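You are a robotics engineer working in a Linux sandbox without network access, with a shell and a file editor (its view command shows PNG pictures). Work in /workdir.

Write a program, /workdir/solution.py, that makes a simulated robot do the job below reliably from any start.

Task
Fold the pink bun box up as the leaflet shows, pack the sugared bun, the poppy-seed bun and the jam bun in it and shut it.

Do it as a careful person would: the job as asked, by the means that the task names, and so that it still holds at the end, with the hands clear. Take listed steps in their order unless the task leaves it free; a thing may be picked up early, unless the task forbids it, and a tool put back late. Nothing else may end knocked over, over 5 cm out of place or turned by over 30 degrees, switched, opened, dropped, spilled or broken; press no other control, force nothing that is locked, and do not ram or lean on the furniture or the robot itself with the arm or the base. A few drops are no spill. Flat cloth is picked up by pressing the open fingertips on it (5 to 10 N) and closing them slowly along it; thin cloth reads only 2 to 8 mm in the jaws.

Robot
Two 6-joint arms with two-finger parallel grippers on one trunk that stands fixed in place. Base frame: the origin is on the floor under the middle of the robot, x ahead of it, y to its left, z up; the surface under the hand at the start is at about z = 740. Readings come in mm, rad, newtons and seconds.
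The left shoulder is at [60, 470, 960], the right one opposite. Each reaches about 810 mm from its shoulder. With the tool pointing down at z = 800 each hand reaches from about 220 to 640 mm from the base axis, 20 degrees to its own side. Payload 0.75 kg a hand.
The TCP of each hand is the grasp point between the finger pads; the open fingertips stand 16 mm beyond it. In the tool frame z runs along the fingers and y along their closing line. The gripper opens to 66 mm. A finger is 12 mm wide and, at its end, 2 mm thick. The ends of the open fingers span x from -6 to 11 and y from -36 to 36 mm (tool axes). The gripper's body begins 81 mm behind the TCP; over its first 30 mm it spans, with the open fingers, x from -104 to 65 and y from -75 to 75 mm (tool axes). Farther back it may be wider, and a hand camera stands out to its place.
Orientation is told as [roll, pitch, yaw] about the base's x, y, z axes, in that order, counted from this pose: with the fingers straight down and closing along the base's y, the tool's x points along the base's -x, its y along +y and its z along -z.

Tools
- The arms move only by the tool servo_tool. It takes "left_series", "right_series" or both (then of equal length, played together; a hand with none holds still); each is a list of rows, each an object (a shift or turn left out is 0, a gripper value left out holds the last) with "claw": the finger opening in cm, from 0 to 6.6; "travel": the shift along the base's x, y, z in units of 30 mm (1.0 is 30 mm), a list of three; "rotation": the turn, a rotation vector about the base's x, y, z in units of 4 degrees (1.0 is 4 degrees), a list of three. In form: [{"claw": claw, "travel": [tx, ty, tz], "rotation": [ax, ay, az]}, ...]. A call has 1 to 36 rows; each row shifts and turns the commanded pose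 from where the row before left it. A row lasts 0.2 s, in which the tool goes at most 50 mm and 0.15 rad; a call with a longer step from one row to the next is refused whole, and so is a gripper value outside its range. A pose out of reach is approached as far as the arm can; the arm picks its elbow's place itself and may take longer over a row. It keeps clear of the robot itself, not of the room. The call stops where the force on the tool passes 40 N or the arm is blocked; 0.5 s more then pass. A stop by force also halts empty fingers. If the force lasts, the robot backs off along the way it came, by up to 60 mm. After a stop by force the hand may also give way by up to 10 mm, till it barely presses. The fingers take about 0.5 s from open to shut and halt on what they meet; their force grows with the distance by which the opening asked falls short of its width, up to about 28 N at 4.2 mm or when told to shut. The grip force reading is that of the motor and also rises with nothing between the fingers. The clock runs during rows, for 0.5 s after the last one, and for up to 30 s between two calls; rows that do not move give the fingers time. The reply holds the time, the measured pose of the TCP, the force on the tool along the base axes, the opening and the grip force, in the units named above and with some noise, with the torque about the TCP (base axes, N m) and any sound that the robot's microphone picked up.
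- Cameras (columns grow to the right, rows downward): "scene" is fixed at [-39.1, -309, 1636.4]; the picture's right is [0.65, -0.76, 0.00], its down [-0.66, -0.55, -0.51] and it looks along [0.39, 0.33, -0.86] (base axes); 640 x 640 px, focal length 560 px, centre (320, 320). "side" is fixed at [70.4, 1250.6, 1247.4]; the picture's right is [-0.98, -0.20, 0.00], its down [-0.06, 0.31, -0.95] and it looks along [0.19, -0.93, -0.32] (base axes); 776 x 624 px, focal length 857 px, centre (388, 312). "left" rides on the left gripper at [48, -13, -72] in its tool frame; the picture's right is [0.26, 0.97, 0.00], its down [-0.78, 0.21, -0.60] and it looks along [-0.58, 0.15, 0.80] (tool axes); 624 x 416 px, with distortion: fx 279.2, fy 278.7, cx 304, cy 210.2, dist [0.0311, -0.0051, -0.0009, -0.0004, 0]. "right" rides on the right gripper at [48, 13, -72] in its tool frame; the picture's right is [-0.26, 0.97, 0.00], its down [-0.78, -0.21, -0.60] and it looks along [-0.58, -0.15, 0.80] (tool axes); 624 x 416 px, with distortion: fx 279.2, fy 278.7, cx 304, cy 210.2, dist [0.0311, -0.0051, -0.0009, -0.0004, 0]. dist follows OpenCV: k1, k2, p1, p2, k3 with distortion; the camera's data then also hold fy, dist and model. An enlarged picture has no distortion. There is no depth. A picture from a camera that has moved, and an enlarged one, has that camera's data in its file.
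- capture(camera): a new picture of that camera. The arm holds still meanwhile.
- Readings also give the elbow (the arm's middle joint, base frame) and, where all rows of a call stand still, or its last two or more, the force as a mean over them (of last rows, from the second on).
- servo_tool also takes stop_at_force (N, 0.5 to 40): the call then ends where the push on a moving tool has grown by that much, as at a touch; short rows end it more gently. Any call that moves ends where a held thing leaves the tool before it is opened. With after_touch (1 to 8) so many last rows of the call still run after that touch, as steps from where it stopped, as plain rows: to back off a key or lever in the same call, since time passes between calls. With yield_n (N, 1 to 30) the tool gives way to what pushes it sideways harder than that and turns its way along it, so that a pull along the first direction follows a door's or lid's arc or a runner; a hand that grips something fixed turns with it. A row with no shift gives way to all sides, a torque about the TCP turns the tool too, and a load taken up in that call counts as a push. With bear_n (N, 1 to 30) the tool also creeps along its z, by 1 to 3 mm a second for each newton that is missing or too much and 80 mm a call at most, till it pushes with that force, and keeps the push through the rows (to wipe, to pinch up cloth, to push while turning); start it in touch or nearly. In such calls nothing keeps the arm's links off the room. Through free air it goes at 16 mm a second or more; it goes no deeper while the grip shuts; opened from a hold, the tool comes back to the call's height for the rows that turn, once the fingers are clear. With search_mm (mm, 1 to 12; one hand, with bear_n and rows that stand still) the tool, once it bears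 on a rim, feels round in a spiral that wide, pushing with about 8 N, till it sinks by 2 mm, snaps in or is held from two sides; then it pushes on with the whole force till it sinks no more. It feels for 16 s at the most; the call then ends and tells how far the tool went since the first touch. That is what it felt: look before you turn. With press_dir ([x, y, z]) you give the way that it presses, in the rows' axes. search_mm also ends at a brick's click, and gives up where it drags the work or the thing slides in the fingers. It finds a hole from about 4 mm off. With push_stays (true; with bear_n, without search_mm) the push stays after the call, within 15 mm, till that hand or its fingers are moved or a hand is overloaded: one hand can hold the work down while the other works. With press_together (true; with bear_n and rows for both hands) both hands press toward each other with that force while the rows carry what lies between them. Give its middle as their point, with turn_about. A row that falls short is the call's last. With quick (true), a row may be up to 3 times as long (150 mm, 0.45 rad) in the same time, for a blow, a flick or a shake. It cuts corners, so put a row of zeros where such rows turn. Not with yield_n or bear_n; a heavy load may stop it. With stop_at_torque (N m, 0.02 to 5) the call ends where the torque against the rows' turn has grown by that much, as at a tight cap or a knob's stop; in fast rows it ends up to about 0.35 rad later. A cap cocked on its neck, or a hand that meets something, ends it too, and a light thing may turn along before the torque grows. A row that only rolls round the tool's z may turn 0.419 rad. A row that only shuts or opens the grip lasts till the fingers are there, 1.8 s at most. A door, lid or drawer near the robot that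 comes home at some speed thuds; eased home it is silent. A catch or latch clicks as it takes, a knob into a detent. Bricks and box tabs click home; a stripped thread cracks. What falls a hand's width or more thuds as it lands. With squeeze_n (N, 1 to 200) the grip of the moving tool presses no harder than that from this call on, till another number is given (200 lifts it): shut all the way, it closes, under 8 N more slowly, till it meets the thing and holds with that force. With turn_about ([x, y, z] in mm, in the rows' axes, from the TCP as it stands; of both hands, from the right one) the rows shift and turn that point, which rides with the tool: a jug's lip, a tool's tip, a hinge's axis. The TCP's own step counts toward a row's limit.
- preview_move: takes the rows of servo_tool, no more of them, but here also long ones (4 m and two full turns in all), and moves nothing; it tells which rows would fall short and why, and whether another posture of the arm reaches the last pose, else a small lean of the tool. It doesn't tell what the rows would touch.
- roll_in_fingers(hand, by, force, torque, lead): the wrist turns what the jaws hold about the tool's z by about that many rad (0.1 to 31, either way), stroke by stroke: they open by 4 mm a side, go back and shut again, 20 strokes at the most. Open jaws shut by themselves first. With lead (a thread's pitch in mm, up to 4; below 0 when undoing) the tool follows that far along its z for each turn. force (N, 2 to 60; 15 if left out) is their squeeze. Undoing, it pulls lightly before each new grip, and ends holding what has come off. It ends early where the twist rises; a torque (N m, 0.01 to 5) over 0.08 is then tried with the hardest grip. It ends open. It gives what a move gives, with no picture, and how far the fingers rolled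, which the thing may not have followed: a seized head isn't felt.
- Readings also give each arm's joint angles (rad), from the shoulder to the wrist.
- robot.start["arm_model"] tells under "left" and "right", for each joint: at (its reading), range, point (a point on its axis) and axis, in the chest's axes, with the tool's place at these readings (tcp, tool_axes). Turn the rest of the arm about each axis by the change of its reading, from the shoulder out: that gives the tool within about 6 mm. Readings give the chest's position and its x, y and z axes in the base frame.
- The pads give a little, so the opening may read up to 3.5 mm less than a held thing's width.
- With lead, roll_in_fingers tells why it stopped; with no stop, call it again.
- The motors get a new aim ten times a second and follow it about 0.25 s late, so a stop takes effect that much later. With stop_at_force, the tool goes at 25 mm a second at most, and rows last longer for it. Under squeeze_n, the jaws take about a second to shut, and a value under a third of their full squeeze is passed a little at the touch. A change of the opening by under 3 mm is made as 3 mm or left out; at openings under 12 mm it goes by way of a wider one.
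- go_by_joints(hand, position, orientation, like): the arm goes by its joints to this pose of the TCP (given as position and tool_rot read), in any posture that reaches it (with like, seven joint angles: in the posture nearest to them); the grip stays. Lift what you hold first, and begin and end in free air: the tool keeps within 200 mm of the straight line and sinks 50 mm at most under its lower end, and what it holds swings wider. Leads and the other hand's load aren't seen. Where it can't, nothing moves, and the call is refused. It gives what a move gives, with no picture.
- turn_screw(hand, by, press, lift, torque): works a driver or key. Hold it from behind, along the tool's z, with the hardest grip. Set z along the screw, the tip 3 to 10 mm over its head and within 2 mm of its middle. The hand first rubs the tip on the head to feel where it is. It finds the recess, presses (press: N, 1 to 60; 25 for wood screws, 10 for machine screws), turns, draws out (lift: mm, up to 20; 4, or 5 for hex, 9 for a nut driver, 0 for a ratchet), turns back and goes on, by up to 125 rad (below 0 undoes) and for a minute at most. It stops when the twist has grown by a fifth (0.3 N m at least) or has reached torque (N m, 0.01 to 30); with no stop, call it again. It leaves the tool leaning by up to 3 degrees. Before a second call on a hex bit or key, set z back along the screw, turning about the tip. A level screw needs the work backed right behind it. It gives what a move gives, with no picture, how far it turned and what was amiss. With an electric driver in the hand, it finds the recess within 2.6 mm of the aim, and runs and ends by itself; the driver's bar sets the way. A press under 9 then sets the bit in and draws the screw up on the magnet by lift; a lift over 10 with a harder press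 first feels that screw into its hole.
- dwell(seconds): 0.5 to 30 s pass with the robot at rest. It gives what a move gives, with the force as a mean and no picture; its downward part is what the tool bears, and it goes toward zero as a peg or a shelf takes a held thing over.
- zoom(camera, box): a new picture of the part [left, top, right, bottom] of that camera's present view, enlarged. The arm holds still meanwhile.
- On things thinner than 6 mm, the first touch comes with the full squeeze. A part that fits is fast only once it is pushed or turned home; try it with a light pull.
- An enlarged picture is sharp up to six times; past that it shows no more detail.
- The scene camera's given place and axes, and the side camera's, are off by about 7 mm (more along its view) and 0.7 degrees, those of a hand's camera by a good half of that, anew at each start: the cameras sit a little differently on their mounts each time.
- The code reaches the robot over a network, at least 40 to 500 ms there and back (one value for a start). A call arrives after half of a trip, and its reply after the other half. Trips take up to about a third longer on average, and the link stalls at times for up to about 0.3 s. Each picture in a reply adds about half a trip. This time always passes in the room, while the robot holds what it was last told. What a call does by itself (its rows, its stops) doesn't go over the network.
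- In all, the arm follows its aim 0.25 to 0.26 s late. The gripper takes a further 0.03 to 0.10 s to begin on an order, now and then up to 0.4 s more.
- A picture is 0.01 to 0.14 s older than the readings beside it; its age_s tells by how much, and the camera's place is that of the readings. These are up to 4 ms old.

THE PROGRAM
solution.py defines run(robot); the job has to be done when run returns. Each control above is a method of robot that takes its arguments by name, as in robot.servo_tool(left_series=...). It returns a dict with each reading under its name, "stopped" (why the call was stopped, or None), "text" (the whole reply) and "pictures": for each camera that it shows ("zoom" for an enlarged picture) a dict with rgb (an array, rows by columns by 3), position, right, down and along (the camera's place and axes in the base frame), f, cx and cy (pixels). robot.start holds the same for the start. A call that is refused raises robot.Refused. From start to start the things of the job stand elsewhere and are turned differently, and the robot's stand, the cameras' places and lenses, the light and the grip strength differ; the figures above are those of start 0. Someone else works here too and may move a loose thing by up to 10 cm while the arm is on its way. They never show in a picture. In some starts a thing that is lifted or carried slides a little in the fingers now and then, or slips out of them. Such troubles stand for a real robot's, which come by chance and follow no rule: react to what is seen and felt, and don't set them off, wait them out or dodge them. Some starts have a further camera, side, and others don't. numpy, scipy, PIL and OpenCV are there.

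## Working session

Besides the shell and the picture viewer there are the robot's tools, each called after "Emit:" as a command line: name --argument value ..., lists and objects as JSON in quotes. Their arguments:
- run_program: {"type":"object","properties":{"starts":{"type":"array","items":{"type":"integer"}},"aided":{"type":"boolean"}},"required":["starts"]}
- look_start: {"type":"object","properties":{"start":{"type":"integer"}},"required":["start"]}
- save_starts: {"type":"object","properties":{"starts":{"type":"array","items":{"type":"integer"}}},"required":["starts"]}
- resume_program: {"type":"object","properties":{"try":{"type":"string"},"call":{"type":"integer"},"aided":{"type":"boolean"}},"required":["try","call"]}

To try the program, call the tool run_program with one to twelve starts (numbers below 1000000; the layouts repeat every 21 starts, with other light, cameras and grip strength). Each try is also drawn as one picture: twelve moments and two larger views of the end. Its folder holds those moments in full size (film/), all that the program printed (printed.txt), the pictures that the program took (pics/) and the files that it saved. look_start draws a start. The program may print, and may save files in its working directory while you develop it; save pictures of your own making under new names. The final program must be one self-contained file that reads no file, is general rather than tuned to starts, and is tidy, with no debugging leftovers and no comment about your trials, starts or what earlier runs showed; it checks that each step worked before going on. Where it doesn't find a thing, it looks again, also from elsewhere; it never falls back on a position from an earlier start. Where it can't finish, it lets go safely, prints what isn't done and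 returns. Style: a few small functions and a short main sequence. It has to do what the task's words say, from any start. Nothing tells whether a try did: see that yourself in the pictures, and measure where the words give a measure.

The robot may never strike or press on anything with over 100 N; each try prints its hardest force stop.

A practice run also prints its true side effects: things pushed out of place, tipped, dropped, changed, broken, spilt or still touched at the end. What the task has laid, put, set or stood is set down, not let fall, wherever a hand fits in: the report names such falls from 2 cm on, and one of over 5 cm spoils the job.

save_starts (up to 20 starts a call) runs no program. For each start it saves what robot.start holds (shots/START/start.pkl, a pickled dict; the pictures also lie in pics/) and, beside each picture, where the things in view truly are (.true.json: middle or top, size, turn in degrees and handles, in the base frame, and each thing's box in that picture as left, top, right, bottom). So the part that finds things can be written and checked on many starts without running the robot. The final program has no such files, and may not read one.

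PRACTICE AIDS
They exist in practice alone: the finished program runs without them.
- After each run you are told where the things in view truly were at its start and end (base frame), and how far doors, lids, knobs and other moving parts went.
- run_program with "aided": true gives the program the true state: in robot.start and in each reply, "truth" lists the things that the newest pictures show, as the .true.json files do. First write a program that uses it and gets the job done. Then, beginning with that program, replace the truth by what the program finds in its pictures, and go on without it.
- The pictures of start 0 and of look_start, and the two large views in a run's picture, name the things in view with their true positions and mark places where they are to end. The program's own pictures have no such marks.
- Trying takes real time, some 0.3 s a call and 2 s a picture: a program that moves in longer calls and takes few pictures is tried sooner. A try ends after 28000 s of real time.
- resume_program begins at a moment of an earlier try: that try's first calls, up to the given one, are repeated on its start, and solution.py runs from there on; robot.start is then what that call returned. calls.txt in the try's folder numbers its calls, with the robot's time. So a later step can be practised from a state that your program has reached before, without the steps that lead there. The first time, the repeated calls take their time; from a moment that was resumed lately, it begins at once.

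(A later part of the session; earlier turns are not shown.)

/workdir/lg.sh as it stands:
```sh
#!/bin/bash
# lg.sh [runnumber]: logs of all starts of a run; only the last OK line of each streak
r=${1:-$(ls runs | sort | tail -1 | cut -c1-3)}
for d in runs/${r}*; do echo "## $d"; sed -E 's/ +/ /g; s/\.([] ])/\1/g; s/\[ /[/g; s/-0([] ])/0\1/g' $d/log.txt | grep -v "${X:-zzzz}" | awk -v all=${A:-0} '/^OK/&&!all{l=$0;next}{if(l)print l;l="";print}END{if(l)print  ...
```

Emit:
run_program --starts '[210,211,212,213,214,215,216,218,219,220,221,222]' --aided true

```text
start 210: the program ran to its end; ended at 1966 s after 1023 calls; force stops 0; side effects: none; picture: runs/107_start210/film.png
truly, at the start (base frame, mm): pink bun box middle [282.0, 163.0, 741.0], turned -104.0 degrees; sugared bun middle [297.0, -202.0, 762.0], turned 97.0 degrees; pink bun box inside top [286.0, 162.0, 742.0], turned -104.0 degrees; poppy-seed bun middle [381.0, -192.0, 762.0], turned 167.0 degrees; jam bun middle [465.0, -182.0, 762.0], turned -123.0 degrees; bun platter middle [381.0, -192.0, 745.0], turned -83.0 degrees; pink bun box back wall middle [364.0, 142.0, 741.0], turned to -0.0 degrees (shut 90.0, open 0.0); pink bun box right back ear middle [332.0, 19.0, 741.0], turned to 0.0 degrees (shut 90.0, open 0.0); pink bun box right outer wall middle [249.0, 30.0, 741.0], turned to -0.0 degrees (shut 90.0, open 0.0); pink bun box lid middle [445.0, 122.0, 741.0], turned to -0.0 degrees (shut 90.0, open 0.0); pink bun box right lid wing middle [417.0, 5.0, 741.0], turned to 0.0 degrees (shut 90.0, open 0.0); pink bun box right wall top middle [241.0, -3.0, 741.0], turned to 0.0 degrees (shut 90.0, open 0.0); pink bun box right inner wall middle [233.0, -35.0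, 741.0], turned to 0.0 degrees (shut 90.0, open 0.0); pink bun box front wall middle [200.0, 183.0, 741.0], turned to 0.0 degrees (shut 90.0, open 0.0); pink bun box right front ear middle [171.0, 59.0, 741.0], turned to -0.0 degrees (shut 90.0, open 0.0); pink bun box left back ear middle [393.0, 266.0, 741.0], turned to 0.0 degrees (shut 90.0, open 0.0)
truly, at the end (base frame, mm): pink bun box middle [340.0, 56.0, 741.0], turned -92.0 degrees; sugared bun middle [362.0, 115.0, 754.0], turned 148.0 degrees; pink bun box inside top [344.0, 56.0, 742.0], turned -92.0 degrees; poppy-seed bun middle [358.0, -3.0, 754.0], turned 158.0 degrees; jam bun middle [341.0, 57.0, 754.0], turned -131.0 degrees; checked towel middle [319.0, 622.0, 760.0], its own corners [[288.0, 691.0, 741.0], [412.0, 642.0, 741.0], [434.0, 547.0, 741.0], [216.0, 602.0, 742.0]], 22% lying open
truly, parts that move: pink bun box back wall turns from 90 (shut) to 0 (open) degrees: -0 at the start, -0.2 to 91.2 on the way, 91.1 at the end; pink bun box right back ear turns from 90 (shut) to 0 (open) degrees: 0 at the start, 0 to 167.1 on the way, 89.5 at the end; pink bun box right outer wall turns from 90 (shut) to 0 (open) degrees: -0 at the start, -0.2 to 90.3 on the way, 89.6 at the end; pink bun box lid turns from 90 (shut) to 0 (open) degrees: -0 at the start, -4.4 to 91.1 on the way, 91.1 at the end; pink bun box right lid wing turns from 90 (shut) to 0 (open) degrees: 0 at the start, 0 to 172 on the way, 103.2 at the end; pink bun box right wall top turns from 90 (shut) to 0 (open) degrees: 0 at the start, -0.2 to 95.9 on the way, 88.9 at the end; pink bun box right inner wall turns from 90 (shut) to 0 (open) degrees: 0 at the start, -0.1 to 155.7 on the way, 90.4 at the end; pink bun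 box front wall turns from 90 (shut) to 0 (open) degrees: 0 at the start, 0 to 150.2 on the way, 89.3 at the end

start 211: the program ran to its end; ended at 1701 s after 859 calls; force stops 0; side effects: none; picture: runs/107_start211/film.png
truly, at the start (base frame, mm): pink bun box middle [366.0, 112.0, 741.0], turned -69.0 degrees; sugared bun middle [385.0, -184.0, 762.0], turned 82.0 degrees; pink bun box inside top [370.0, 114.0, 742.0], turned -69.0 degrees; poppy-seed bun middle [469.0, -197.0, 762.0], turned 152.0 degrees; jam bun middle [553.0, -209.0, 762.0], turned -138.0 degrees; pink bun box front wall middle [287.0, 82.0, 741.0], turned to 0.0 degrees (shut 90.0, open 0.0); pink bun box back wall middle [445.0, 143.0, 741.0], turned to -0.0 degrees (shut 90.0, open 0.0); pink bun box left outer wall middle [317.0, 240.0, 741.0], turned to -0.0 degrees (shut 90.0, open 0.0); pink bun box left front ear middle [243.0, 201.0, 741.0], turned to -0.0 degrees (shut 90.0, open 0.0); bun platter middle [469.0, -197.0, 745.0], turned -98.0 degrees; pink bun box left back ear middle [398.0, 261.0, 741.0], turned to 0.0 degrees (shut 90.0, open 0.0); pink bun box right front ear middle [334.0, -36.0, 741.0], turned to -0.0 degrees (shut 90.0, open 0.0); pink bun box right outer wall middle [415.0, -16.0, 741.0], turned to -0.0 degrees (shut 90.0, open 0.0); pink bun box left wall top middle [305.0, 271.0, 741.0], turned to 0.0 degrees (shut 90.0, open 0.0); pink bun box right back ear middle [489.0, 24.0, 741.0], turned to 0.0 degrees (shut 90.0, open 0.0); pink bun box right wall top middle [427.0, -47.0, 741.0], turned to 0.0 degrees (shut 90.0, open 0.0)
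truly, at the end (base frame, mm): pink bun box middle [357.0, 76.0, 741.0], turned -92.0 degrees; sugared bun middle [385.0, -184.0, 762.0], turned 82.0 degrees; pink bun box inside top [361.0, 76.0, 742.0], turned -92.0 degrees; poppy-seed bun middle [469.0, -197.0, 762.0], turned 152.0 degrees; jam bun middle [553.0, -209.0, 762.0], turned -138.0 degrees
truly, parts that move: pink bun box front wall turns from 90 (shut) to 0 (open) degrees: 0 at the start, 0 to 150.1 on the way, 90.6 at the end; pink bun box back wall turns from 90 (shut) to 0 (open) degrees: -0 at the start, -0.2 to 89.3 on the way, 89.3 at the end; pink bun box left outer wall turns from 90 (shut) to 0 (open) degrees: -0 at the start, -0.3 to 90.4 on the way, 89.6 at the end; pink bun box left front ear turns from 90 (shut) to 0 (open) degrees: -0 at the start, -27.7 to 172 on the way, 89.5 at the end; pink bun box left back ear turns from 90 (shut) to 0 (open) degrees: 0 at the start, 0 to 170.2 on the way, 89.8 at the end; pink bun box right front ear turns from 90 (shut) to 0 (open) degrees: -0 at the start, -27.7 to 168.3 on the way, 89.5 at the end; pink bun box right outer wall turns from 90 (shut) to 0 (open) degrees: -0 at the start, -0.2 to 90.4 on the way, 89.6 at the end; pink bun box left wall top turns from 90 (shut) to 0 (open) degrees: 0 at the start, -0.4 to 87.7 on the way, 86.8 at the end

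start 212: the program ran to its end; ended at 1999 s after 985 calls; force stops 0; side effects: none; picture: runs/107_start212/film.png
truly, at the start (base frame, mm): pink bun box middle [312.0, 71.0, 741.0], turned -63.0 degrees; sugared bun middle [445.0, -251.0, 762.0], turned 23.0 degrees; pink bun box inside top [316.0, 72.0, 742.0], turned -63.0 degrees; poppy-seed bun middle [478.0, -330.0, 762.0], turned 93.0 degrees; jam bun middle [511.0, -408.0, 762.0], turned 163.0 degrees; pink bun box back wall middle [388.0, 109.0, 741.0], turned to -0.0 degrees (shut 90.0, open 0.0); pink bun box right outer wall middle [374.0, -52.0, 741.0], turned to -0.0 degrees (shut 90.0, open 0.0); pink bun box right back ear middle [443.0, -6.0, 741.0], turned to 0.0 degrees (shut 90.0, open 0.0); pink bun box front wall middle [237.0, 33.0, 741.0], turned to 0.0 degrees (shut 90.0, open 0.0); bun platter middle [478.0, -330.0, 745.0], turned -157.0 degrees; pink bun box right wall top middle [389.0, -82.0, 741.0], turned to 0.0 degrees (shut 90.0, open 0.0); pink bun box right front ear middle [295.0, -80.0, 741.0], turned to -0.0 degrees (shut 90.0, open 0.0); pink bun box lid middle [462.0, 146.0, 741.0], turned to -0.0 degrees (shut 90.0, open 0.0); pink bun box right lid wing middle [517.0, 39.0, 741.0], turned to 0.0 degrees (shut 90.0, open 0.0); pink bun box left back ear middle [329.0, 221.0, 741.0], turned to 0.0 degrees (shut 90.0, open 0.0); pink bun box left outer wall middle [251.0, 193.0, 741.0], turned to -0.0 degrees (shut 90.0, open 0.0)
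truly, at the end (base frame, mm): pink bun box middle [359.0, 53.0, 741.0], turned -92.0 degrees; sugared bun middle [332.0, -4.0, 754.0], turned 10.0 degrees; pink bun box inside top [363.0, 53.0, 742.0], turned -92.0 degrees; poppy-seed bun middle [382.0, -18.0, 754.0], turned 68.0 degrees; jam bun middle [360.0, 56.0, 754.0], turned 169.0 degrees
truly, parts that move: pink bun box back wall turns from 90 (shut) to 0 (open) degrees: -0 at the start, -0.2 to 91.2 on the way, 91.2 at the end; pink bun box right outer wall turns from 90 (shut) to 0 (open) degrees: -0 at the start, -0.2 to 90.5 on the way, 89.6 at the end; pink bun box right back ear turns from 90 (shut) to 0 (open) degrees: 0 at the start, 0 to 167.6 on the way, 89.5 at the end; pink bun box front wall turns from 90 (shut) to 0 (open) degrees: 0 at the start, 0 to 147.1 on the way, 89.2 at the end; pink bun box right wall top turns from 90 (shut) to 0 (open) degrees: 0 at the start, -0.2 to 93.1 on the way, 91.3 at the end; pink bun box right front ear turns from 90 (shut) to 0 (open) degrees: -0 at the start, -23.3 to 172 on the way, 89.5 at the end; pink bun box lid turns from 90 (shut) to 0 (open) degrees: -0 at the start, -5.9 to 91.1 on the way, 91.1 at the end; pink bun box right lid wing turns from 90 (shut) to 0 (open) degrees: 0 at the start, 0 to 172 on the way, 92 at the end

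start 213: the program ran to its end; ended at 2080 s after 1106 calls; force stops 0; side effects: none; picture: runs/107_start213/film.png
truly, at the start (base frame, mm): pink bun box middle [382.0, 265.0, 741.0], turned -87.0 degrees; sugared bun middle [379.0, -98.0, 762.0], turned 72.0 degrees; pink bun box inside top [386.0, 265.0, 742.0], turned -87.0 degrees; poppy-seed bun middle [460.0, -124.0, 762.0], turned 142.0 degrees; jam bun middle [541.0, -149.0, 762.0], turned -148.0 degrees; pink bun box back wall middle [466.0, 269.0, 741.0], turned to -0.0 degrees (shut 90.0, open 0.0); pink bun box left back ear middle [459.0, 396.0, 741.0], turned to 0.0 degrees (shut 90.0, open 0.0); pink bun box left lid wing middle [545.0, 394.0, 741.0], turned to 0.0 degrees (shut 90.0, open 0.0); pink bun box lid middle [550.0, 273.0, 741.0], turned to -0.0 degrees (shut 90.0, open 0.0); pink bun box left outer wall middle [375.0, 402.0, 741.0], turned to -0.0 degrees (shut 90.0, open 0.0); pink bun box left wall top middle [374.0, 435.0, 741.0], turned to 0.0 degrees (shut 90.0, open 0.0); pink bun box tuck flap middle [630.0, 277.0, 741.0], turned to -0.0 degrees (shut 90.0, open 0.0); pink bun box left inner wall middle [372.0, 468.0, 741.0], turned to 0.0 degrees (shut 90.0, open 0.0); bun platter middle [460.0, -124.0, 745.0], turned -108.0 degrees; pink bun box left front ear middle [293.0, 388.0, 741.0], turned to -0.0 degrees (shut 90.0, open 0.0); pink bun box front wall middle [298.0, 261.0, 741.0], turned to 0.0 degrees (shut 90.0, open 0.0)
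truly, at the end (base frame, mm): pink bun box middle [344.0, 70.0, 741.0], turned -92.0 degrees; sugared bun middle [318.0, 10.0, 754.0], turned 61.0 degrees; pink bun box inside top [348.0, 70.0, 742.0], turned -92.0 degrees; poppy-seed bun middle [368.0, 2.0, 754.0], turned 134.0 degrees; jam bun middle [347.0, 72.0, 754.0], turned -158.0 degrees; checked towel middle [369.0, 672.0, 760.0], its own corners [[339.0, 741.0, 741.0], [463.0, 691.0, 741.0], [485.0, 597.0, 741.0], [266.0, 652.0, 742.0]], 22% lying open
truly, parts that move: pink bun box back wall turns from 90 (shut) to 0 (open) degrees: -0 at the start, -0.1 to 91.2 on the way, 91.1 at the end; pink bun box left back ear turns from 90 (shut) to 0 (open) degrees: 0 at the start, 0 to 167.2 on the way, 89.5 at the end; pink bun box left lid wing turns from 90 (shut) to 0 (open) degrees: 0 at the start, 0 to 165.2 on the way, 94.8 at the end; pink bun box lid turns from 90 (shut) to 0 (open) degrees: -0 at the start, -5.5 to 91.1 on the way, 91.1 at the end; pink bun box left outer wall turns from 90 (shut) to 0 (open) degrees: -0 at the start, -0.3 to 90.5 on the way, 89.6 at the end; pink bun box left wall top turns from 90 (shut) to 0 (open) degrees: 0 at the start, 0 to 91.1 on the way, 88.8 at the end; pink bun box tuck flap turns from 90 (shut) to 0 (open) degrees: -0 at the start, -0 to 119.5 on the way, 88.5 at the end; pink bun box left inner wall turns from 90 (shut) to 0 (open) degrees: 0 at the start, 0 to 155.7 on the way, 90.5 at the end

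start 214: the program ran to its end; ended at 2382 s after 1156 calls; force stops 0; side effects: none; picture: runs/107_start214/film.png
truly, at the start (base frame, mm): pink bun box middle [337.0, 69.0, 741.0], turned -129.0 degrees; sugared bun middle [573.0, -305.0, 762.0], turned -120.0 degrees; pink bun box inside top [340.0, 67.0, 742.0], turned -129.0 degrees; poppy-seed bun middle [499.0, -263.0, 762.0], turned -50.0 degrees; jam bun middle [426.0, -220.0, 762.0], turned 20.0 degrees; pink bun box right outer wall middle [251.0, -38.0, 741.0], turned to -0.0 degrees (shut 90.0, open 0.0); pink bun box front wall middle [271.0, 122.0, 741.0], turned to -0.0 degrees (shut 90.0, open 0.0); pink bun box right front ear middle [193.0, 22.0, 741.0], turned to -0.0 degrees (shut 90.0, open 0.0); pink bun box back wall middle [403.0, 17.0, 741.0], turned to -0.0 degrees (shut 90.0, open 0.0); pink bun box right wall top middle [230.0, -64.0, 741.0], turned to 0.0 degrees (shut 90.0, open 0.0); pink bun box right back ear middle [322.0, -81.0, 741.0], turned to -0.0 degrees (shut 90.0, open 0.0); pink bun box right inner wall middle [210.0, -89.0, 741.0], turned to 0.0 degrees (shut 90.0, open 0.0); pink bun box right lid wing middle [393.0, -130.0, 741.0], turned to -0.0 degrees (shut 90.0, open 0.0); bun platter middle [499.0, -263.0, 745.0], turned 60.0 degrees; pink bun box lid middle [468.0, -35.0, 741.0], turned to 0.0 degrees (shut 90.0, open 0.0); pink bun box left outer wall middle [422.0, 177.0, 741.0], turned to -0.0 degrees (shut 90.0, open 0.0)
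truly, at the end (base frame, mm): pink bun box middle [356.0, 51.0, 741.0], turned -93.0 degrees; sugared bun middle [379.0, 109.0, 754.0], turned -132.0 degrees; pink bun box inside top [360.0, 51.0, 742.0], turned -93.0 degrees; poppy-seed bun middle [371.0, -6.0, 754.0], turned -55.0 degrees; jam bun middle [356.0, 51.0, 754.0], turned 13.0 degrees
truly, parts that move: pink bun box right outer wall turns from 90 (shut) to 0 (open) degrees: -0 at the start, -0.4 to 90.4 on the way, 89.6 at the end; pink bun box front wall turns from 90 (shut) to 0 (open) degrees: -0 at the start, -0 to 149.2 on the way, 89.4 at the end; pink bun box right front ear turns from 90 (shut) to 0 (open) degrees: -0 at the start, -27.6 to 168.9 on the way, 89.5 at the end; pink bun box back wall turns from 90 (shut) to 0 (open) degrees: -0 at the start, -0.2 to 91.2 on the way, 91 at the end; pink bun box right wall top turns from 90 (shut) to 0 (open) degrees: 0 at the start, 0 to 89.5 on the way, 87.7 at the end; pink bun box right back ear turns from 90 (shut) to 0 (open) degrees: -0 at the start, -0 to 163.9 on the way, 89.5 at the end; pink bun box right inner wall turns from 90 (shut) to 0 (open) degrees: 0 at the start, -0.4 to 156 on the way, 91.7 at the end; pink bun box right lid wing turns from 90 (shut) to 0 (open) degrees: -0 at the start, -0 to 172 on the way, 103.2 at the end

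start 215: the program ran to its end; ended at 2238 s after 1115 calls; force stops 1, the hardest at 40 N; side effects: none; picture: runs/107_start215/film.png
truly, at the start (base frame, mm): pink bun box middle [301.0, 163.0, 741.0], turned -117.0 degrees; sugared bun middle [413.0, -176.0, 762.0], turned 8.0 degrees; pink bun box inside top [305.0, 161.0, 742.0], turned -117.0 degrees; poppy-seed bun middle [426.0, -260.0, 762.0], turned 78.0 degrees; jam bun middle [438.0, -344.0, 762.0], turned 148.0 degrees; bun platter middle [426.0, -260.0, 745.0], turned -172.0 degrees; bun box leaflet middle [653.0, -151.0, 883.0], turned -104.0 degrees; pink bun box right lid wing middle [397.0, -21.0, 741.0], turned to 0.0 degrees (shut 90.0, open 0.0); pink bun box right outer wall middle [239.0, 41.0, 741.0], turned to -0.0 degrees (shut 90.0, open 0.0); pink bun box right back ear middle [318.0, 12.0, 741.0], turned to 0.0 degrees (shut 90.0, open 0.0); pink bun box right wall top middle [224.0, 11.0, 741.0], turned to 0.0 degrees (shut 90.0, open 0.0); pink bun box back wall middle [377.0, 125.0, 741.0], turned to -0.0 degrees (shut 90.0, open 0.0); pink bun box front wall middle [226.0, 201.0, 741.0], turned to 0.0 degrees (shut 90.0, open 0.0); pink bun box right inner wall middle [209.0, -18.0, 741.0], turned to 0.0 degrees (shut 90.0, open 0.0); pink bun box lid middle [451.0, 87.0, 741.0], turned to -0.0 degrees (shut 90.0, open 0.0); pink bun box left outer wall middle [363.0, 285.0, 741.0], turned to -0.0 degrees (shut 90.0, open 0.0)
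truly, at the end (base frame, mm): pink bun box middle [353.0, 63.0, 741.0], turned -92.0 degrees; sugared bun middle [382.0, 123.0, 754.0], turned -14.0 degrees; pink bun box inside top [357.0, 63.0, 742.0], turned -92.0 degrees; poppy-seed bun middle [374.0, 5.0, 754.0], turned 51.0 degrees; jam bun middle [360.0, 64.0, 754.0], turned 149.0 degrees; checked towel middle [319.0, 572.0, 760.0], its own corners [[289.0, 641.0, 741.0], [413.0, 591.0, 741.0], [435.0, 497.0, 741.0], [216.0, 552.0, 742.0]], 22% lying open
truly, parts that move: pink bun box right lid wing turns from 90 (shut) to 0 (open) degrees: 0 at the start, 0 to 172 on the way, 103.2 at the end; pink bun box right outer wall turns from 90 (shut) to 0 (open) degrees: -0 at the start, -0.1 to 90.5 on the way, 89.6 at the end; pink bun box right back ear turns from 90 (shut) to 0 (open) degrees: 0 at the start, 0 to 168 on the way, 89.5 at the end; pink bun box right wall top turns from 90 (shut) to 0 (open) degrees: 0 at the start, -0.3 to 93.4 on the way, 91.6 at the end; pink bun box back wall turns from 90 (shut) to 0 (open) degrees: -0 at the start, -0.1 to 91.2 on the way, 90.8 at the end; pink bun box front wall turns from 90 (shut) to 0 (open) degrees: 0 at the start, 0 to 148.2 on the way, 89.4 at the end; pink bun box right inner wall turns from 90 (shut) to 0 (open) degrees: 0 at the start, -0.4 to 155.8 on the way, 87.8 at the end; pink bun box lid turns from 90 (shut) to 0 (open) degrees: -0 at the start, -4.3 to 91.5 on the way, 91.5 at the end

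start 216: the program ran to its end; ended at 1928 s after 1050 calls; force stops 0; side effects: none; picture: runs/107_start216/film.png
truly, at the start (base frame, mm): pink bun box middle [376.0, 36.0, 741.0], turned -103.0 degrees; sugared bun middle [561.0, -217.0, 762.0], turned -29.0 degrees; pink bun box inside top [380.0, 35.0, 742.0], turned -103.0 degrees; poppy-seed bun middle [520.0, -292.0, 762.0], turned 41.0 degrees; jam bun middle [479.0, -366.0, 762.0], turned 111.0 degrees; pink bun box front wall middle [294.0, 55.0, 741.0], turned to 0.0 degrees (shut 90.0, open 0.0); pink bun box left front ear middle [323.0, 178.0, 741.0], turned to -0.0 degrees (shut 90.0, open 0.0); pink bun box back wall middle [458.0, 18.0, 741.0], turned to -0.0 degrees (shut 90.0, open 0.0); pink bun box left outer wall middle [406.0, 170.0, 741.0], turned to -0.0 degrees (shut 90.0, open 0.0); pink bun box left wall top middle [413.0, 202.0, 741.0], turned to 0.0 degrees (shut 90.0, open 0.0); pink bun box right front ear middle [267.0, -69.0, 741.0], turned to -0.0 degrees (shut 90.0, open 0.0); pink bun box left back ear middle [484.0, 142.0, 741.0], turned to 0.0 degrees (shut 90.0, open 0.0); pink bun box right outer wall middle [346.0, -97.0, 741.0], turned to -0.0 degrees (shut 90.0, open 0.0); pink bun box left inner wall middle [420.0, 234.0, 741.0], turned to 0.0 degrees (shut 90.0, open 0.0); pink bun box right back ear middle [429.0, -106.0, 741.0], turned to 0.0 degrees (shut 90.0, open 0.0); pink bun box right wall top middle [338.0, -130.0, 741.0], turned to 0.0 degrees (shut 90.0, open 0.0)
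truly, at the end (base frame, mm): pink bun box middle [356.0, 42.0, 741.0], turned -96.0 degrees; sugared bun middle [380.0, 100.0, 754.0], turned -56.0 degrees; pink bun box inside top [360.0, 42.0, 742.0], turned -96.0 degrees; poppy-seed bun middle [368.0, -18.0, 754.0], turned 73.0 degrees; jam bun middle [354.0, 43.0, 754.0], turned 95.0 degrees
truly, parts that move: pink bun box front wall turns from 90 (shut) to 0 (open) degrees: 0 at the start, 0 to 148.4 on the way, 89.2 at the end; pink bun box left front ear turns from 90 (shut) to 0 (open) degrees: -0 at the start, -25.3 to 171.8 on the way, 89.5 at the end; pink bun box back wall turns from 90 (shut) to 0 (open) degrees: -0 at the start, -0.2 to 91.2 on the way, 91.2 at the end; pink bun box left outer wall turns from 90 (shut) to 0 (open) degrees: -0 at the start, -0.3 to 90.5 on the way, 89.6 at the end; pink bun box left wall top turns from 90 (shut) to 0 (open) degrees: 0 at the start, 0 to 90.7 on the way, 89.2 at the end; pink bun box right front ear turns from 90 (shut) to 0 (open) degrees: -0 at the start, -25.3 to 170 on the way, 89.5 at the end; pink bun box left back ear turns from 90 (shut) to 0 (open) degrees: 0 at the start, 0 to 164 on the way, 89.5 at the end; pink bun box right outer wall turns from 90 (shut) to 0 (open) degrees: -0 at the start, -0.1 to 90.4 on the way, 89.6 at the end

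start 218: the program ran to its end; ended at 1986 s after 1131 calls; force stops 0; side effects: none; picture: runs/107_start218/film.png
truly, at the start (base frame, mm): pink bun box middle [264.0, 301.0, 741.0], turned -71.0 degrees; sugared bun middle [503.0, -137.0, 762.0], turned -79.0 degrees; pink bun box inside top [268.0, 302.0, 742.0], turned -71.0 degrees; poppy-seed bun middle [419.0, -153.0, 762.0], turned -9.0 degrees; jam bun middle [336.0, -170.0, 762.0], turned 61.0 degrees; pink bun box tuck flap middle [499.0, 383.0, 741.0], turned to -0.0 degrees (shut 90.0, open 0.0); pink bun box lid middle [423.0, 356.0, 741.0], turned to -0.0 degrees (shut 90.0, open 0.0); pink bun box left lid wing middle [384.0, 471.0, 741.0], turned to 0.0 degrees (shut 90.0, open 0.0); bun platter middle [419.0, -153.0, 745.0], turned 101.0 degrees; pink bun box back wall middle [344.0, 329.0, 741.0], turned to -0.0 degrees (shut 90.0, open 0.0); pink bun box right lid wing middle [464.0, 243.0, 741.0], turned to 0.0 degrees (shut 90.0, open 0.0); pink bun box right inner wall middle [332.0, 109.0, 741.0], turned to 0.0 degrees (shut 90.0, open 0.0); pink bun box left back ear middle [301.0, 448.0, 741.0], turned to 0.0 degrees (shut 90.0, open 0.0); pink bun box right back ear middle [385.0, 208.0, 741.0], turned to 0.0 degrees (shut 90.0, open 0.0); pink bun box right wall top middle [321.0, 140.0, 741.0], turned to 0.0 degrees (shut 90.0, open 0.0); pink bun box right outer wall middle [310.0, 171.0, 741.0], turned to -0.0 degrees (shut 90.0, open 0.0)
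truly, at the end (base frame, mm): pink bun box middle [343.0, 71.0, 741.0], turned -94.0 degrees; sugared bun middle [344.0, 131.0, 754.0], turned -87.0 degrees; pink bun box inside top [347.0, 70.0, 742.0], turned -94.0 degrees; poppy-seed bun middle [352.0, 10.0, 754.0], turned -47.0 degrees; jam bun middle [345.0, 71.0, 754.0], turned 51.0 degrees; checked towel middle [319.0, 672.0, 760.0], its own corners [[289.0, 741.0, 741.0], [413.0, 691.0, 741.0], [435.0, 597.0, 741.0], [216.0, 652.0, 742.0]], 22% lying open
truly, parts that move: pink bun box tuck flap turns from 90 (shut) to 0 (open) degrees: -0 at the start, -0 to 116.2 on the way, 88.5 at the end; pink bun box lid turns from 90 (shut) to 0 (open) degrees: -0 at the start, -6 to 91.1 on the way, 91.1 at the end; pink bun box left lid wing turns from 90 (shut) to 0 (open) degrees: 0 at the start, 0 to 166.3 on the way, 95.6 at the end; pink bun box back wall turns from 90 (shut) to 0 (open) degrees: -0 at the start, -0.1 to 91.2 on the way, 91.2 at the end; pink bun box right lid wing turns from 90 (shut) to 0 (open) degrees: 0 at the start, 0 to 172 on the way, 102.1 at the end; pink bun box right inner wall turns from 90 (shut) to 0 (open) degrees: 0 at the start, -0.4 to 155.9 on the way, 90.5 at the end; pink bun box left back ear turns from 90 (shut) to 0 (open) degrees: 0 at the start, 0 to 166.6 on the way, 89.5 at the end; pink bun box right back ear turns from 90 (shut) to 0 (open) degrees: 0 at the start, 0 to 171.4 on the way, 89.5 at the end

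start 219: the program ran to its end; ended at 135 s after 81 calls; force stops 0; side effects: none; picture: runs/107_start219/film.png
truly, at the start (base frame, mm): pink bun box middle [327.0, 122.0, 741.0], turned -122.0 degrees; sugared bun middle [576.0, -245.0, 762.0], turned -92.0 degrees; pink bun box inside top [330.0, 119.0, 742.0], turned -122.0 degrees; poppy-seed bun middle [491.0, -243.0, 762.0], turned -22.0 degrees; jam bun middle [406.0, -240.0, 762.0], turned 48.0 degrees; bun platter middle [491.0, -243.0, 745.0], turned 88.0 degrees; pink bun box right lid wing middle [406.0, -70.0, 741.0], turned to 0.0 degrees (shut 90.0, open 0.0); pink bun box right back ear middle [330.0, -30.0, 741.0], turned to 0.0 degrees (shut 90.0, open 0.0); pink bun box right inner wall middle [219.0, -51.0, 741.0], turned to 0.0 degrees (shut 90.0, open 0.0); pink bun box right outer wall middle [254.0, 5.0, 741.0], turned to -0.0 degrees (shut 90.0, open 0.0); pink bun box right wall top middle [237.0, -23.0, 741.0], turned to 0.0 degrees (shut 90.0, open 0.0); pink bun box right front ear middle [190.0, 58.0, 741.0], turned to -0.0 degrees (shut 90.0, open 0.0); pink bun box front wall middle [256.0, 166.0, 741.0], turned to 0.0 degrees (shut 90.0, open 0.0); pink bun box back wall middle [399.0, 77.0, 741.0], turned to -0.0 degrees (shut 90.0, open 0.0); pink bun box lid middle [469.0, 32.0, 741.0], turned to -0.0 degrees (shut 90.0, open 0.0); pink bun box tuck flap middle [538.0, -10.0, 741.0], turned to -0.0 degrees (shut 90.0, open 0.0)
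truly, at the end (base frame, mm): pink bun box middle [327.0, 122.0, 741.0], turned -122.0 degrees; sugared bun middle [576.0, -245.0, 762.0], turned -92.0 degrees; pink bun box inside top [330.0, 119.0, 742.0], turned -122.0 degrees; poppy-seed bun middle [491.0, -243.0, 762.0], turned -22.0 degrees; jam bun middle [406.0, -240.0, 762.0], turned 48.0 degrees; checked towel middle [319.0, 522.0, 760.0], its own corners [[288.0, 591.0, 741.0], [412.0, 542.0, 741.0], [435.0, 447.0, 741.0], [216.0, 502.0, 742.0]], 22% lying open
truly, parts that move: pink bun box right lid wing turns from 90 (shut) to 0 (open) degrees: 0 at the start, 0 to 0 on the way, 0 at the end; pink bun box right back ear turns from 90 (shut) to 0 (open) degrees: 0 at the start, 0 to 0 on the way, 0 at the end; pink bun box right inner wall turns from 90 (shut) to 0 (open) degrees: 0 at the start, 0 to 0 on the way, 0 at the end; pink bun box right outer wall turns from 90 (shut) to 0 (open) degrees: -0 at the start, -0 to -0 on the way, -0 at the end; pink bun box right wall top turns from 90 (shut) to 0 (open) degrees: 0 at the start, 0 to 0 on the way, 0 at the end; pink bun box right front ear turns from 90 (shut) to 0 (open) degrees: -0 at the start, -0 to -0 on the way, -0 at the end; pink bun box front wall turns from 90 (shut) to 0 (open) degrees: 0 at the start, 0 to 0 on the way, 0 at the end; pink bun box back wall turns from 90 (shut) to 0 (open) degrees: -0 at the start, -0 to -0 on the way, -0 at the end

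start 220: the program ran to its end; ended at 2143 s after 1122 calls; force stops 0; side effects: none; picture: runs/107_start220/film.png
truly, at the start (base frame, mm): pink bun box middle [320.0, 189.0, 741.0], turned -112.0 degrees; sugared bun middle [425.0, -266.0, 762.0], turned -126.0 degrees; pink bun box inside top [324.0, 188.0, 742.0], turned -112.0 degrees; poppy-seed bun middle [357.0, -216.0, 762.0], turned -56.0 degrees; jam bun middle [289.0, -165.0, 762.0], turned 14.0 degrees; pink bun box back wall middle [399.0, 158.0, 741.0], turned to -0.0 degrees (shut 90.0, open 0.0); pink bun box right back ear middle [349.0, 41.0, 741.0], turned to 0.0 degrees (shut 90.0, open 0.0); pink bun box right outer wall middle [269.0, 62.0, 741.0], turned to -0.0 degrees (shut 90.0, open 0.0); pink bun box right wall top middle [256.0, 31.0, 741.0], turned to 0.0 degrees (shut 90.0, open 0.0); pink bun box front wall middle [242.0, 221.0, 741.0], turned to 0.0 degrees (shut 90.0, open 0.0); pink bun box right front ear middle [196.0, 103.0, 741.0], turned to -0.0 degrees (shut 90.0, open 0.0); pink bun box lid middle [476.0, 126.0, 741.0], turned to -0.0 degrees (shut 90.0, open 0.0); pink bun box right inner wall middle [244.0, 1.0, 741.0], turned to 0.0 degrees (shut 90.0, open 0.0); pink bun box right lid wing middle [432.0, 14.0, 741.0], turned to 0.0 degrees (shut 90.0, open 0.0); bun platter middle [357.0, -216.0, 745.0], turned 54.0 degrees; pink bun box left back ear middle [444.0, 276.0, 741.0], turned to 0.0 degrees (shut 90.0, open 0.0)
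truly, at the end (base frame, mm): pink bun box middle [361.0, 50.0, 741.0], turned -98.0 degrees; sugared bun middle [391.0, 109.0, 754.0], turned 40.0 degrees; pink bun box inside top [365.0, 50.0, 742.0], turned -98.0 degrees; poppy-seed bun middle [371.0, -10.0, 754.0], turned -69.0 degrees; jam bun middle [366.0, 50.0, 754.0], turned 60.0 degrees; checked towel middle [319.0, 622.0, 760.0], its own corners [[288.0, 691.0, 741.0], [412.0, 642.0, 741.0], [434.0, 547.0, 741.0], [216.0, 602.0, 742.0]], 22% lying open
truly, parts that move: pink bun box back wall turns from 90 (shut) to 0 (open) degrees: -0 at the start, -0.1 to 91.2 on the way, 91.1 at the end; pink bun box right back ear turns from 90 (shut) to 0 (open) degrees: 0 at the start, 0 to 168.9 on the way, 89.5 at the end; pink bun box right outer wall turns from 90 (shut) to 0 (open) degrees: -0 at the start, -0.1 to 90.1 on the way, 89.6 at the end; pink bun box right wall top turns from 90 (shut) to 0 (open) degrees: 0 at the start, -0.1 to 96.3 on the way, 90 at the end; pink bun box front wall turns from 90 (shut) to 0 (open) degrees: 0 at the start, 0 to 149.5 on the way, 89.3 at the end; pink bun box right front ear turns from 90 (shut) to 0 (open) degrees: -0 at the start, -27.7 to 172 on the way, 89.5 at the end; pink bun box lid turns from 90 (shut) to 0 (open) degrees: -0 at the start, -4.2 to 91.1 on the way, 91.1 at the end; pink bun box right inner wall turns from 90 (shut) to 0 (open) degrees: 0 at the start, -0.4 to 155.8 on the way, 89.3 at the end

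start 221: the program ran to its end; ended at 2021 s after 1091 calls; force stops 0; side effects: none; picture: runs/107_start221/film.png
truly, at the start (base frame, mm): pink bun box middle [328.0, 246.0, 741.0], turned -99.0 degrees; sugared bun middle [493.0, -21.0, 762.0], turned 63.0 degrees; pink bun box inside top [332.0, 246.0, 742.0], turned -99.0 degrees; poppy-seed bun middle [569.0, -60.0, 762.0], turned 133.0 degrees; jam bun middle [645.0, -99.0, 762.0], turned -157.0 degrees; pink bun box back wall middle [412.0, 234.0, 741.0], turned to -0.0 degrees (shut 90.0, open 0.0); pink bun box front wall middle [245.0, 259.0, 741.0], turned to 0.0 degrees (shut 90.0, open 0.0); pink bun box lid middle [494.0, 221.0, 741.0], turned to -0.0 degrees (shut 90.0, open 0.0); pink bun box left back ear middle [429.0, 359.0, 741.0], turned to 0.0 degrees (shut 90.0, open 0.0); pink bun box right back ear middle [391.0, 108.0, 741.0], turned to 0.0 degrees (shut 90.0, open 0.0); pink bun box left outer wall middle [348.0, 382.0, 741.0], turned to -0.0 degrees (shut 90.0, open 0.0); pink bun box right outer wall middle [308.0, 111.0, 741.0], turned to -0.0 degrees (shut 90.0, open 0.0); kefir jar lid middle [420.0, -588.0, 747.0], turned 90.0 degrees; kefir maker middle [450.0, -760.0, 767.0], turned -90.0 degrees; pink bun box left wall top middle [353.0, 415.0, 741.0], turned to 0.0 degrees (shut 90.0, open 0.0); pink bun box left lid wing middle [513.0, 340.0, 741.0], turned to 0.0 degrees (shut 90.0, open 0.0)
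truly, at the end (base frame, mm): pink bun box middle [337.0, 70.0, 741.0], turned -95.0 degrees; sugared bun middle [365.0, 128.0, 754.0], turned 50.0 degrees; pink bun box inside top [341.0, 70.0, 742.0], turned -95.0 degrees; poppy-seed bun middle [355.0, 8.0, 754.0], turned 99.0 degrees; jam bun middle [337.0, 70.0, 754.0], turned 175.0 degrees
truly, parts that move: pink bun box back wall turns from 90 (shut) to 0 (open) degrees: -0 at the start, -0.2 to 91.2 on the way, 91.2 at the end; pink bun box front wall turns from 90 (shut) to 0 (open) degrees: 0 at the start, 0 to 150.7 on the way, 89.2 at the end; pink bun box lid turns from 90 (shut) to 0 (open) degrees: -0 at the start, -4.5 to 91.1 on the way, 91 at the end; pink bun box left back ear turns from 90 (shut) to 0 (open) degrees: 0 at the start, 0 to 168.3 on the way, 89.5 at the end; pink bun box right back ear turns from 90 (shut) to 0 (open) degrees: 0 at the start, 0 to 171.7 on the way, 89.5 at the end; pink bun box left outer wall turns from 90 (shut) to 0 (open) degrees: -0 at the start, -0.4 to 90.4 on the way, 89.6 at the end; pink bun box right outer wall turns from 90 (shut) to 0 (open) degrees: -0 at the start, -0.2 to 90.4 on the way, 89.6 at the end; pink bun box left wall top turns from 90 (shut) to 0 (open) degrees: 0 at the start, -0.4 to 95.8 on the way, 87.4 at the end

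start 222: the program ran to its end; ended at 1919 s after 987 calls; force stops 0; side effects: none; picture: runs/107_start222/film.png
truly, at the start (base frame, mm): pink bun box middle [281.0, 60.0, 741.0], turned -56.0 degrees; sugared bun middle [431.0, -313.0, 762.0], turned 52.0 degrees; pink bun box inside top [284.0, 62.0, 742.0], turned -56.0 degrees; poppy-seed bun middle [498.0, -365.0, 762.0], turned 122.0 degrees; jam bun middle [565.0, -417.0, 762.0], turned -168.0 degrees; pink bun box front wall middle [211.0, 13.0, 741.0], turned to 0.0 degrees (shut 90.0, open 0.0); pink bun box right outer wall middle [358.0, -53.0, 741.0], turned to -0.0 degrees (shut 90.0, open 0.0); pink bun box right front ear middle [283.0, -91.0, 741.0], turned to -0.0 degrees (shut 90.0, open 0.0); pink bun box back wall middle [351.0, 107.0, 741.0], turned to -0.0 degrees (shut 90.0, open 0.0); pink bun box right wall top middle [376.0, -81.0, 741.0], turned to 0.0 degrees (shut 90.0, open 0.0); pink bun box right back ear middle [421.0, 1.0, 741.0], turned to 0.0 degrees (shut 90.0, open 0.0); pink bun box right inner wall middle [394.0, -108.0, 741.0], turned to 0.0 degrees (shut 90.0, open 0.0); pink bun box left front ear middle [141.0, 119.0, 741.0], turned to -0.0 degrees (shut 90.0, open 0.0); pink bun box left outer wall middle [204.0, 174.0, 741.0], turned to -0.0 degrees (shut 90.0, open 0.0); pink bun box lid middle [420.0, 154.0, 741.0], turned to -0.0 degrees (shut 90.0, open 0.0); pink bun box right lid wing middle [489.0, 54.0, 741.0], turned to 0.0 degrees (shut 90.0, open 0.0)
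truly, at the end (base frame, mm): pink bun box middle [352.0, 52.0, 741.0], turned -93.0 degrees; sugared bun middle [378.0, 111.0, 754.0], turned 45.0 degrees; pink bun box inside top [356.0, 52.0, 742.0], turned -93.0 degrees; poppy-seed bun middle [367.0, -6.0, 754.0], turned 115.0 degrees; jam bun middle [355.0, 54.0, 754.0], turned -158.0 degrees
truly, parts that move: pink bun box front wall turns from 90 (shut) to 0 (open) degrees: 0 at the start, 0 to 149.1 on the way, 89.2 at the end; pink bun box right outer wall turns from 90 (shut) to 0 (open) degrees: -0 at the start, -0.2 to 90.5 on the way, 89.6 at the end; pink bun box right front ear turns from 90 (shut) to 0 (open) degrees: -0 at the start, -27.2 to 169.7 on the way, 89.5 at the end; pink bun box back wall turns from 90 (shut) to 0 (open) degrees: -0 at the start, -0.2 to 91.2 on the way, 91.2 at the end; pink bun box right wall top turns from 90 (shut) to 0 (open) degrees: 0 at the start, -0.2 to 93.6 on the way, 91.5 at the end; pink bun box right back ear turns from 90 (shut) to 0 (open) degrees: 0 at the start, 0 to 170.3 on the way, 89.5 at the end; pink bun box right inner wall turns from 90 (shut) to 0 (open) degrees: 0 at the start, -0.4 to 155.7 on the way, 87.9 at the end; pink bun box left front ear turns from 90 (shut) to 0 (open) degrees: -0 at the start, -27.2 to 169.8 on the way, 89.5 at the end
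```

```bash
cd /workdir
X='look<\|TEXT.*click\| bun \(sug\|pop\|jam\)\|STOP.*held thing left\|MOVED\|SEARCH' W=125 ./lg.sh 107 | grep -v "^OK [0-9] \|^OK 1[0-3]" | sed -E 's/np.int64|np.str_//g; s/ (front|lbe|back)\??=.*//'
```

```text
## runs/107_start210
PLAN {(9), (14)} {('jam'): 0.4534985209721256}
 FAULT moved 9 557 [341 55 -1] -> [341 123 8] [333 121 741] 9 t0 
 TROUBLE 563 locate<approach<take_wall the box was moved | [333 121 741] 9 t0
 FAULT slip jam 813 [123 -247 55]
 TROUBLE 813 faulty<deliver<deliver the held thing left the tool | [337 52 741] 0 t0
 FAULT moved 14 889 [343 55 0] -> [380 135 -2] [372 132 741] -2 t0
 TROUBLE 895 locate<approach<fold_wings the box was moved | [372 132 741] -2 t0
OK 14 c=1023 t=1966 [340 56 741] -2 t0
## runs/107_start211
PLAN {(1), (13)} {('sugared'): 0.5106724863760509}
 FAULT moved 1 76 [363 111 21] -> [386 149 15] [388 149 741] 15 t0
 TROUBLE 761 first_in_reach<choose_grasp<pack_bun the right hand cannot reach its work | [357 76 741] -2 t0
 TROUBLE 785 first_in_reach<choose_grasp<pack_bun the right hand cannot reach its work | [357 76 741] -2 t0
 TROUBLE 809 first_in_reach<choose_grasp<pack_bun the right hand cannot reach its work | [357 76 741] -2 t0
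 TROUBLE 833 first_in_reach<choose_grasp<pack_bun the right hand cannot reach its work | [357 76 741] -2 t0
 TROUBLE 855 first_in_reach<choose_grasp<pack_bun the right hand cannot reach its work | [357 76 741] -2 t0
FAILED 11 pack the sugared bun
## runs/107_start212
PLAN {(10), (7)} {('sugared'): 0.8988081464769058}
 FAULT moved 7 419 [366 188 1] -> [422 113 -9] [419 110 741] -8 t0
 TROUBLE 428 locate<approach<raise_back the box was moved | [419 110 741] -8 t0
 FAULT moved 10 684 [347 47 -1] -> [355 123 7] [354 121 741] 7 t0 
 TROUBLE 690 locate<approach<take_wall the box was moved | [354 121 741] 7 t0
 FAULT slip sugared 804 [-7 -61 88]
 TROUBLE 809 faulty<deliver<deliver the held thing left the tool | [352 49 741] 2 t0
OK 14 c=985 t=1999 [359 53 741] -2 t0
## runs/107_start213
PLAN {(2), (12)} {('sugared'): 0.9047891054742807}
 FAULT moved 2 238 [368 230 -3] -> [341 268 -5] [344 268 741] -5 t0
 TROUBLE 249 locate<approach<sweep_over the box was moved | [344 268 741] -5 t0
 FAULT slip sugared 802 [-5 -54 88]
 TROUBLE 807 faulty<deliver<deliver the held thing left the tool | [340 65 741] 0 t0
 FAULT moved 12 861 [336 66 0] -> [416 121 -7] [418 120 741] -6 t0
 TROUBLE 876 locate<approach<take_wall the box was moved | [418 120 741] -6 t0
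OK 14 c=1106 t=2080 [344 70 741] -2 t0
## runs/107_start214
PLAN {(12), (6)} {('jam'): 0.5448072356637811}
 TROUBLE 70 locate<drag<arrange the box was moved | [365 165 741] -16 t0 
 FAULT moved 6 479 [366 198 0] -> [410 228 1] [413 228 741] 1 t0 
 TROUBLE 492 locate<approach<crease_inner the box was moved | [410 227 741] 2 t0
 FAULT moved 12 900 [349 49 1] -> [404 112 -3] [405 111 741] -3 t0
 TROUBLE 924 locate<deliver<deliver the box was moved | [405 111 741] -3 t0
 FAULT slip jam 1022 [42 -256 52]
 TROUBLE 1022 faulty<deliver<deliver the held thing left the tool | [348 48 741] 0 t0
OK 14 c=1156 t=2381 [356 51 741] -3 t0
## runs/107_start215
PLAN {(9), (6)} {('poppy-seed'): 0.6856582424925535}
 FAULT moved 6 459 [365 201 0] -> [314 216 10] [316 216 741] 10 t0
 TEXT 919.9 stopped (left hand): the force on the tool passed its limit at 40 N (the readings are from after the stop); the c
 STOP 468 ft hand): the force on the tool passed its limit at 40 N (the readings are from [1 1 4] [0 2 -1]
 TROUBLE 476 locate<approach<crease_inner the box was moved | [317 229 741] 12 t0
 FAULT moved 9 713 [342 59 0] -> [420 54 3] [417 54 741] 2 t0 
 TROUBLE 721 locate<approach<take_wall the box was moved | [417 54 741] 2 t0
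 FAULT slip poppy-seed 944 [4 -217 66]
 TROUBLE 948 faulty<deliver<deliver the held thing left the tool | [343 55 741] 0 t0
OK 14 c=1115 t=2237 [353 63 741] -2 t0
## runs/107_start216
PLAN {(2), (7)} {('jam'): 0.1572547901222381}
 FAULT moved 2 245 [361 187 -5] -> [409 207 3] [413 205 741] 3 t0 
 TROUBLE 259 locate<approach<sweep_over the box was moved | [413 205 741] 3 t0
 FAULT moved 7 523 [365 197 1] -> [394 235 -3] [400 233 741] -3 t0
 TROUBLE 532 locate<approach<raise_back the box was moved | [400 233 741] -3 t0
 FAULT slip jam 887 [112 -417 29]
 TROUBLE 887 faulty<deliver<deliver the held thing left the tool | [357 46 741] 1 t0
OK 14 c=1050 t=1928 [356 42 741] -6 t0
## runs/107_start218
PLAN {(12), (13)} {('sugared'): 0.9885391123939469}
 FAULT slip sugared 751 [-1 43 88]
 TROUBLE 756 faulty<deliver<deliver the held thing left the tool | [337 69 741] 0 t0
 FAULT moved 12 823 [338 66 0] -> [405 110 -1] [405 112 741] -2 t0
 TROUBLE 846 locate<deliver<deliver the box was moved | [405 112 741] -2 t0
 FAULT moved 13 949 [339 66 0] -> [384 78 2] [384 80 741] 1 t0 
 TROUBLE 968 locate<deliver<deliver the box was moved | [384 80 741] 1 t0
OK 14 c=1131 t=1986 [343 71 741] -4 t0
## runs/107_start219
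PLAN {(10), (6)} {('jam'): 0.5014229824722042}
 TROUBLE 7 survey the blank is not to be seen | [327 122 741] -32 t0 
 TROUBLE 24 survey the blank is not to be seen | [327 122 741] -32 t0 
 TROUBLE 41 survey the blank is not to be seen | [327 122 741] -32 t0 
 TROUBLE 58 survey the blank is not to be seen | [327 122 741] -32 t0 
 TROUBLE 73 survey the blank is not to be seen | [327 122 741] -32 t0 
FAILED 0 find the blank and the buns
## runs/107_start220
PLAN {(1), (6)} {('sugared'): 0.7879363976488426}
 FAULT moved 1 70 [320 189 -22] -> [361 240 -19] [361 239 741] -19 t
 TROUBLE 78 locate<approach<drag the box was moved | [361 239 741] -19 t0 
 FAULT moved 6 527 [363 201 0] -> [378 148 1] [378 148 741] 1 t0 
 TROUBLE 536 locate<approach<crease_inner the box was moved | [379 148 741] 1 t0
 FAULT slip sugared 881 [-3 -180 86]
 TROUBLE 886 faulty<deliver<deliver the held thing left the tool | [346 51 741] -1 t0
OK 14 c=1122 t=2143 [361 50 741] -8 t0
## runs/107_start221
PLAN {(2), (3)} {('jam'): 0.13533114014631797}
 FAULT moved 2 260 [357 224 -2] -> [391 273 -11] [387 276 741] -10 t
 TROUBLE 273 locate<approach<sweep_over the box was moved | [387 276 741] -10 t0
 FAULT moved 3 381 [364 216 -4] -> [339 280 -13] [337 284 741] -12 t
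 TROUBLE 393 locate<approach<sweep_over the box was moved | [338 296 741] -12 t0
 FAULT slip jam 950 [312 -168 28]
 TROUBLE 950 faulty<deliver<deliver the held thing left the tool | [334 68 741] 0 t0
OK 14 c=1091 t=2021 [337 70 741] -5 t0
## runs/107_start222
PLAN {(11), (13)} {('jam'): 0.36203183247809356}
 FAULT moved 11 662 [350 50 1] -> [351 103 -2] [350 102 741] -2 t0
 TROUBLE 685 locate<deliver<deliver the box was moved | [350 102 741] -2 t0
 FAULT moved 13 809 [345 51 0] -> [388 100 7] [388 98 741] 7 t0 
 FAULT slip jam 825 [216 -465 56]
 TROUBLE 825 faulty<deliver<deliver the held thing left the tool | [388 98 741] 7 t0
OK 14 c=987 t=1919 [352 52 741] -3 t0
```

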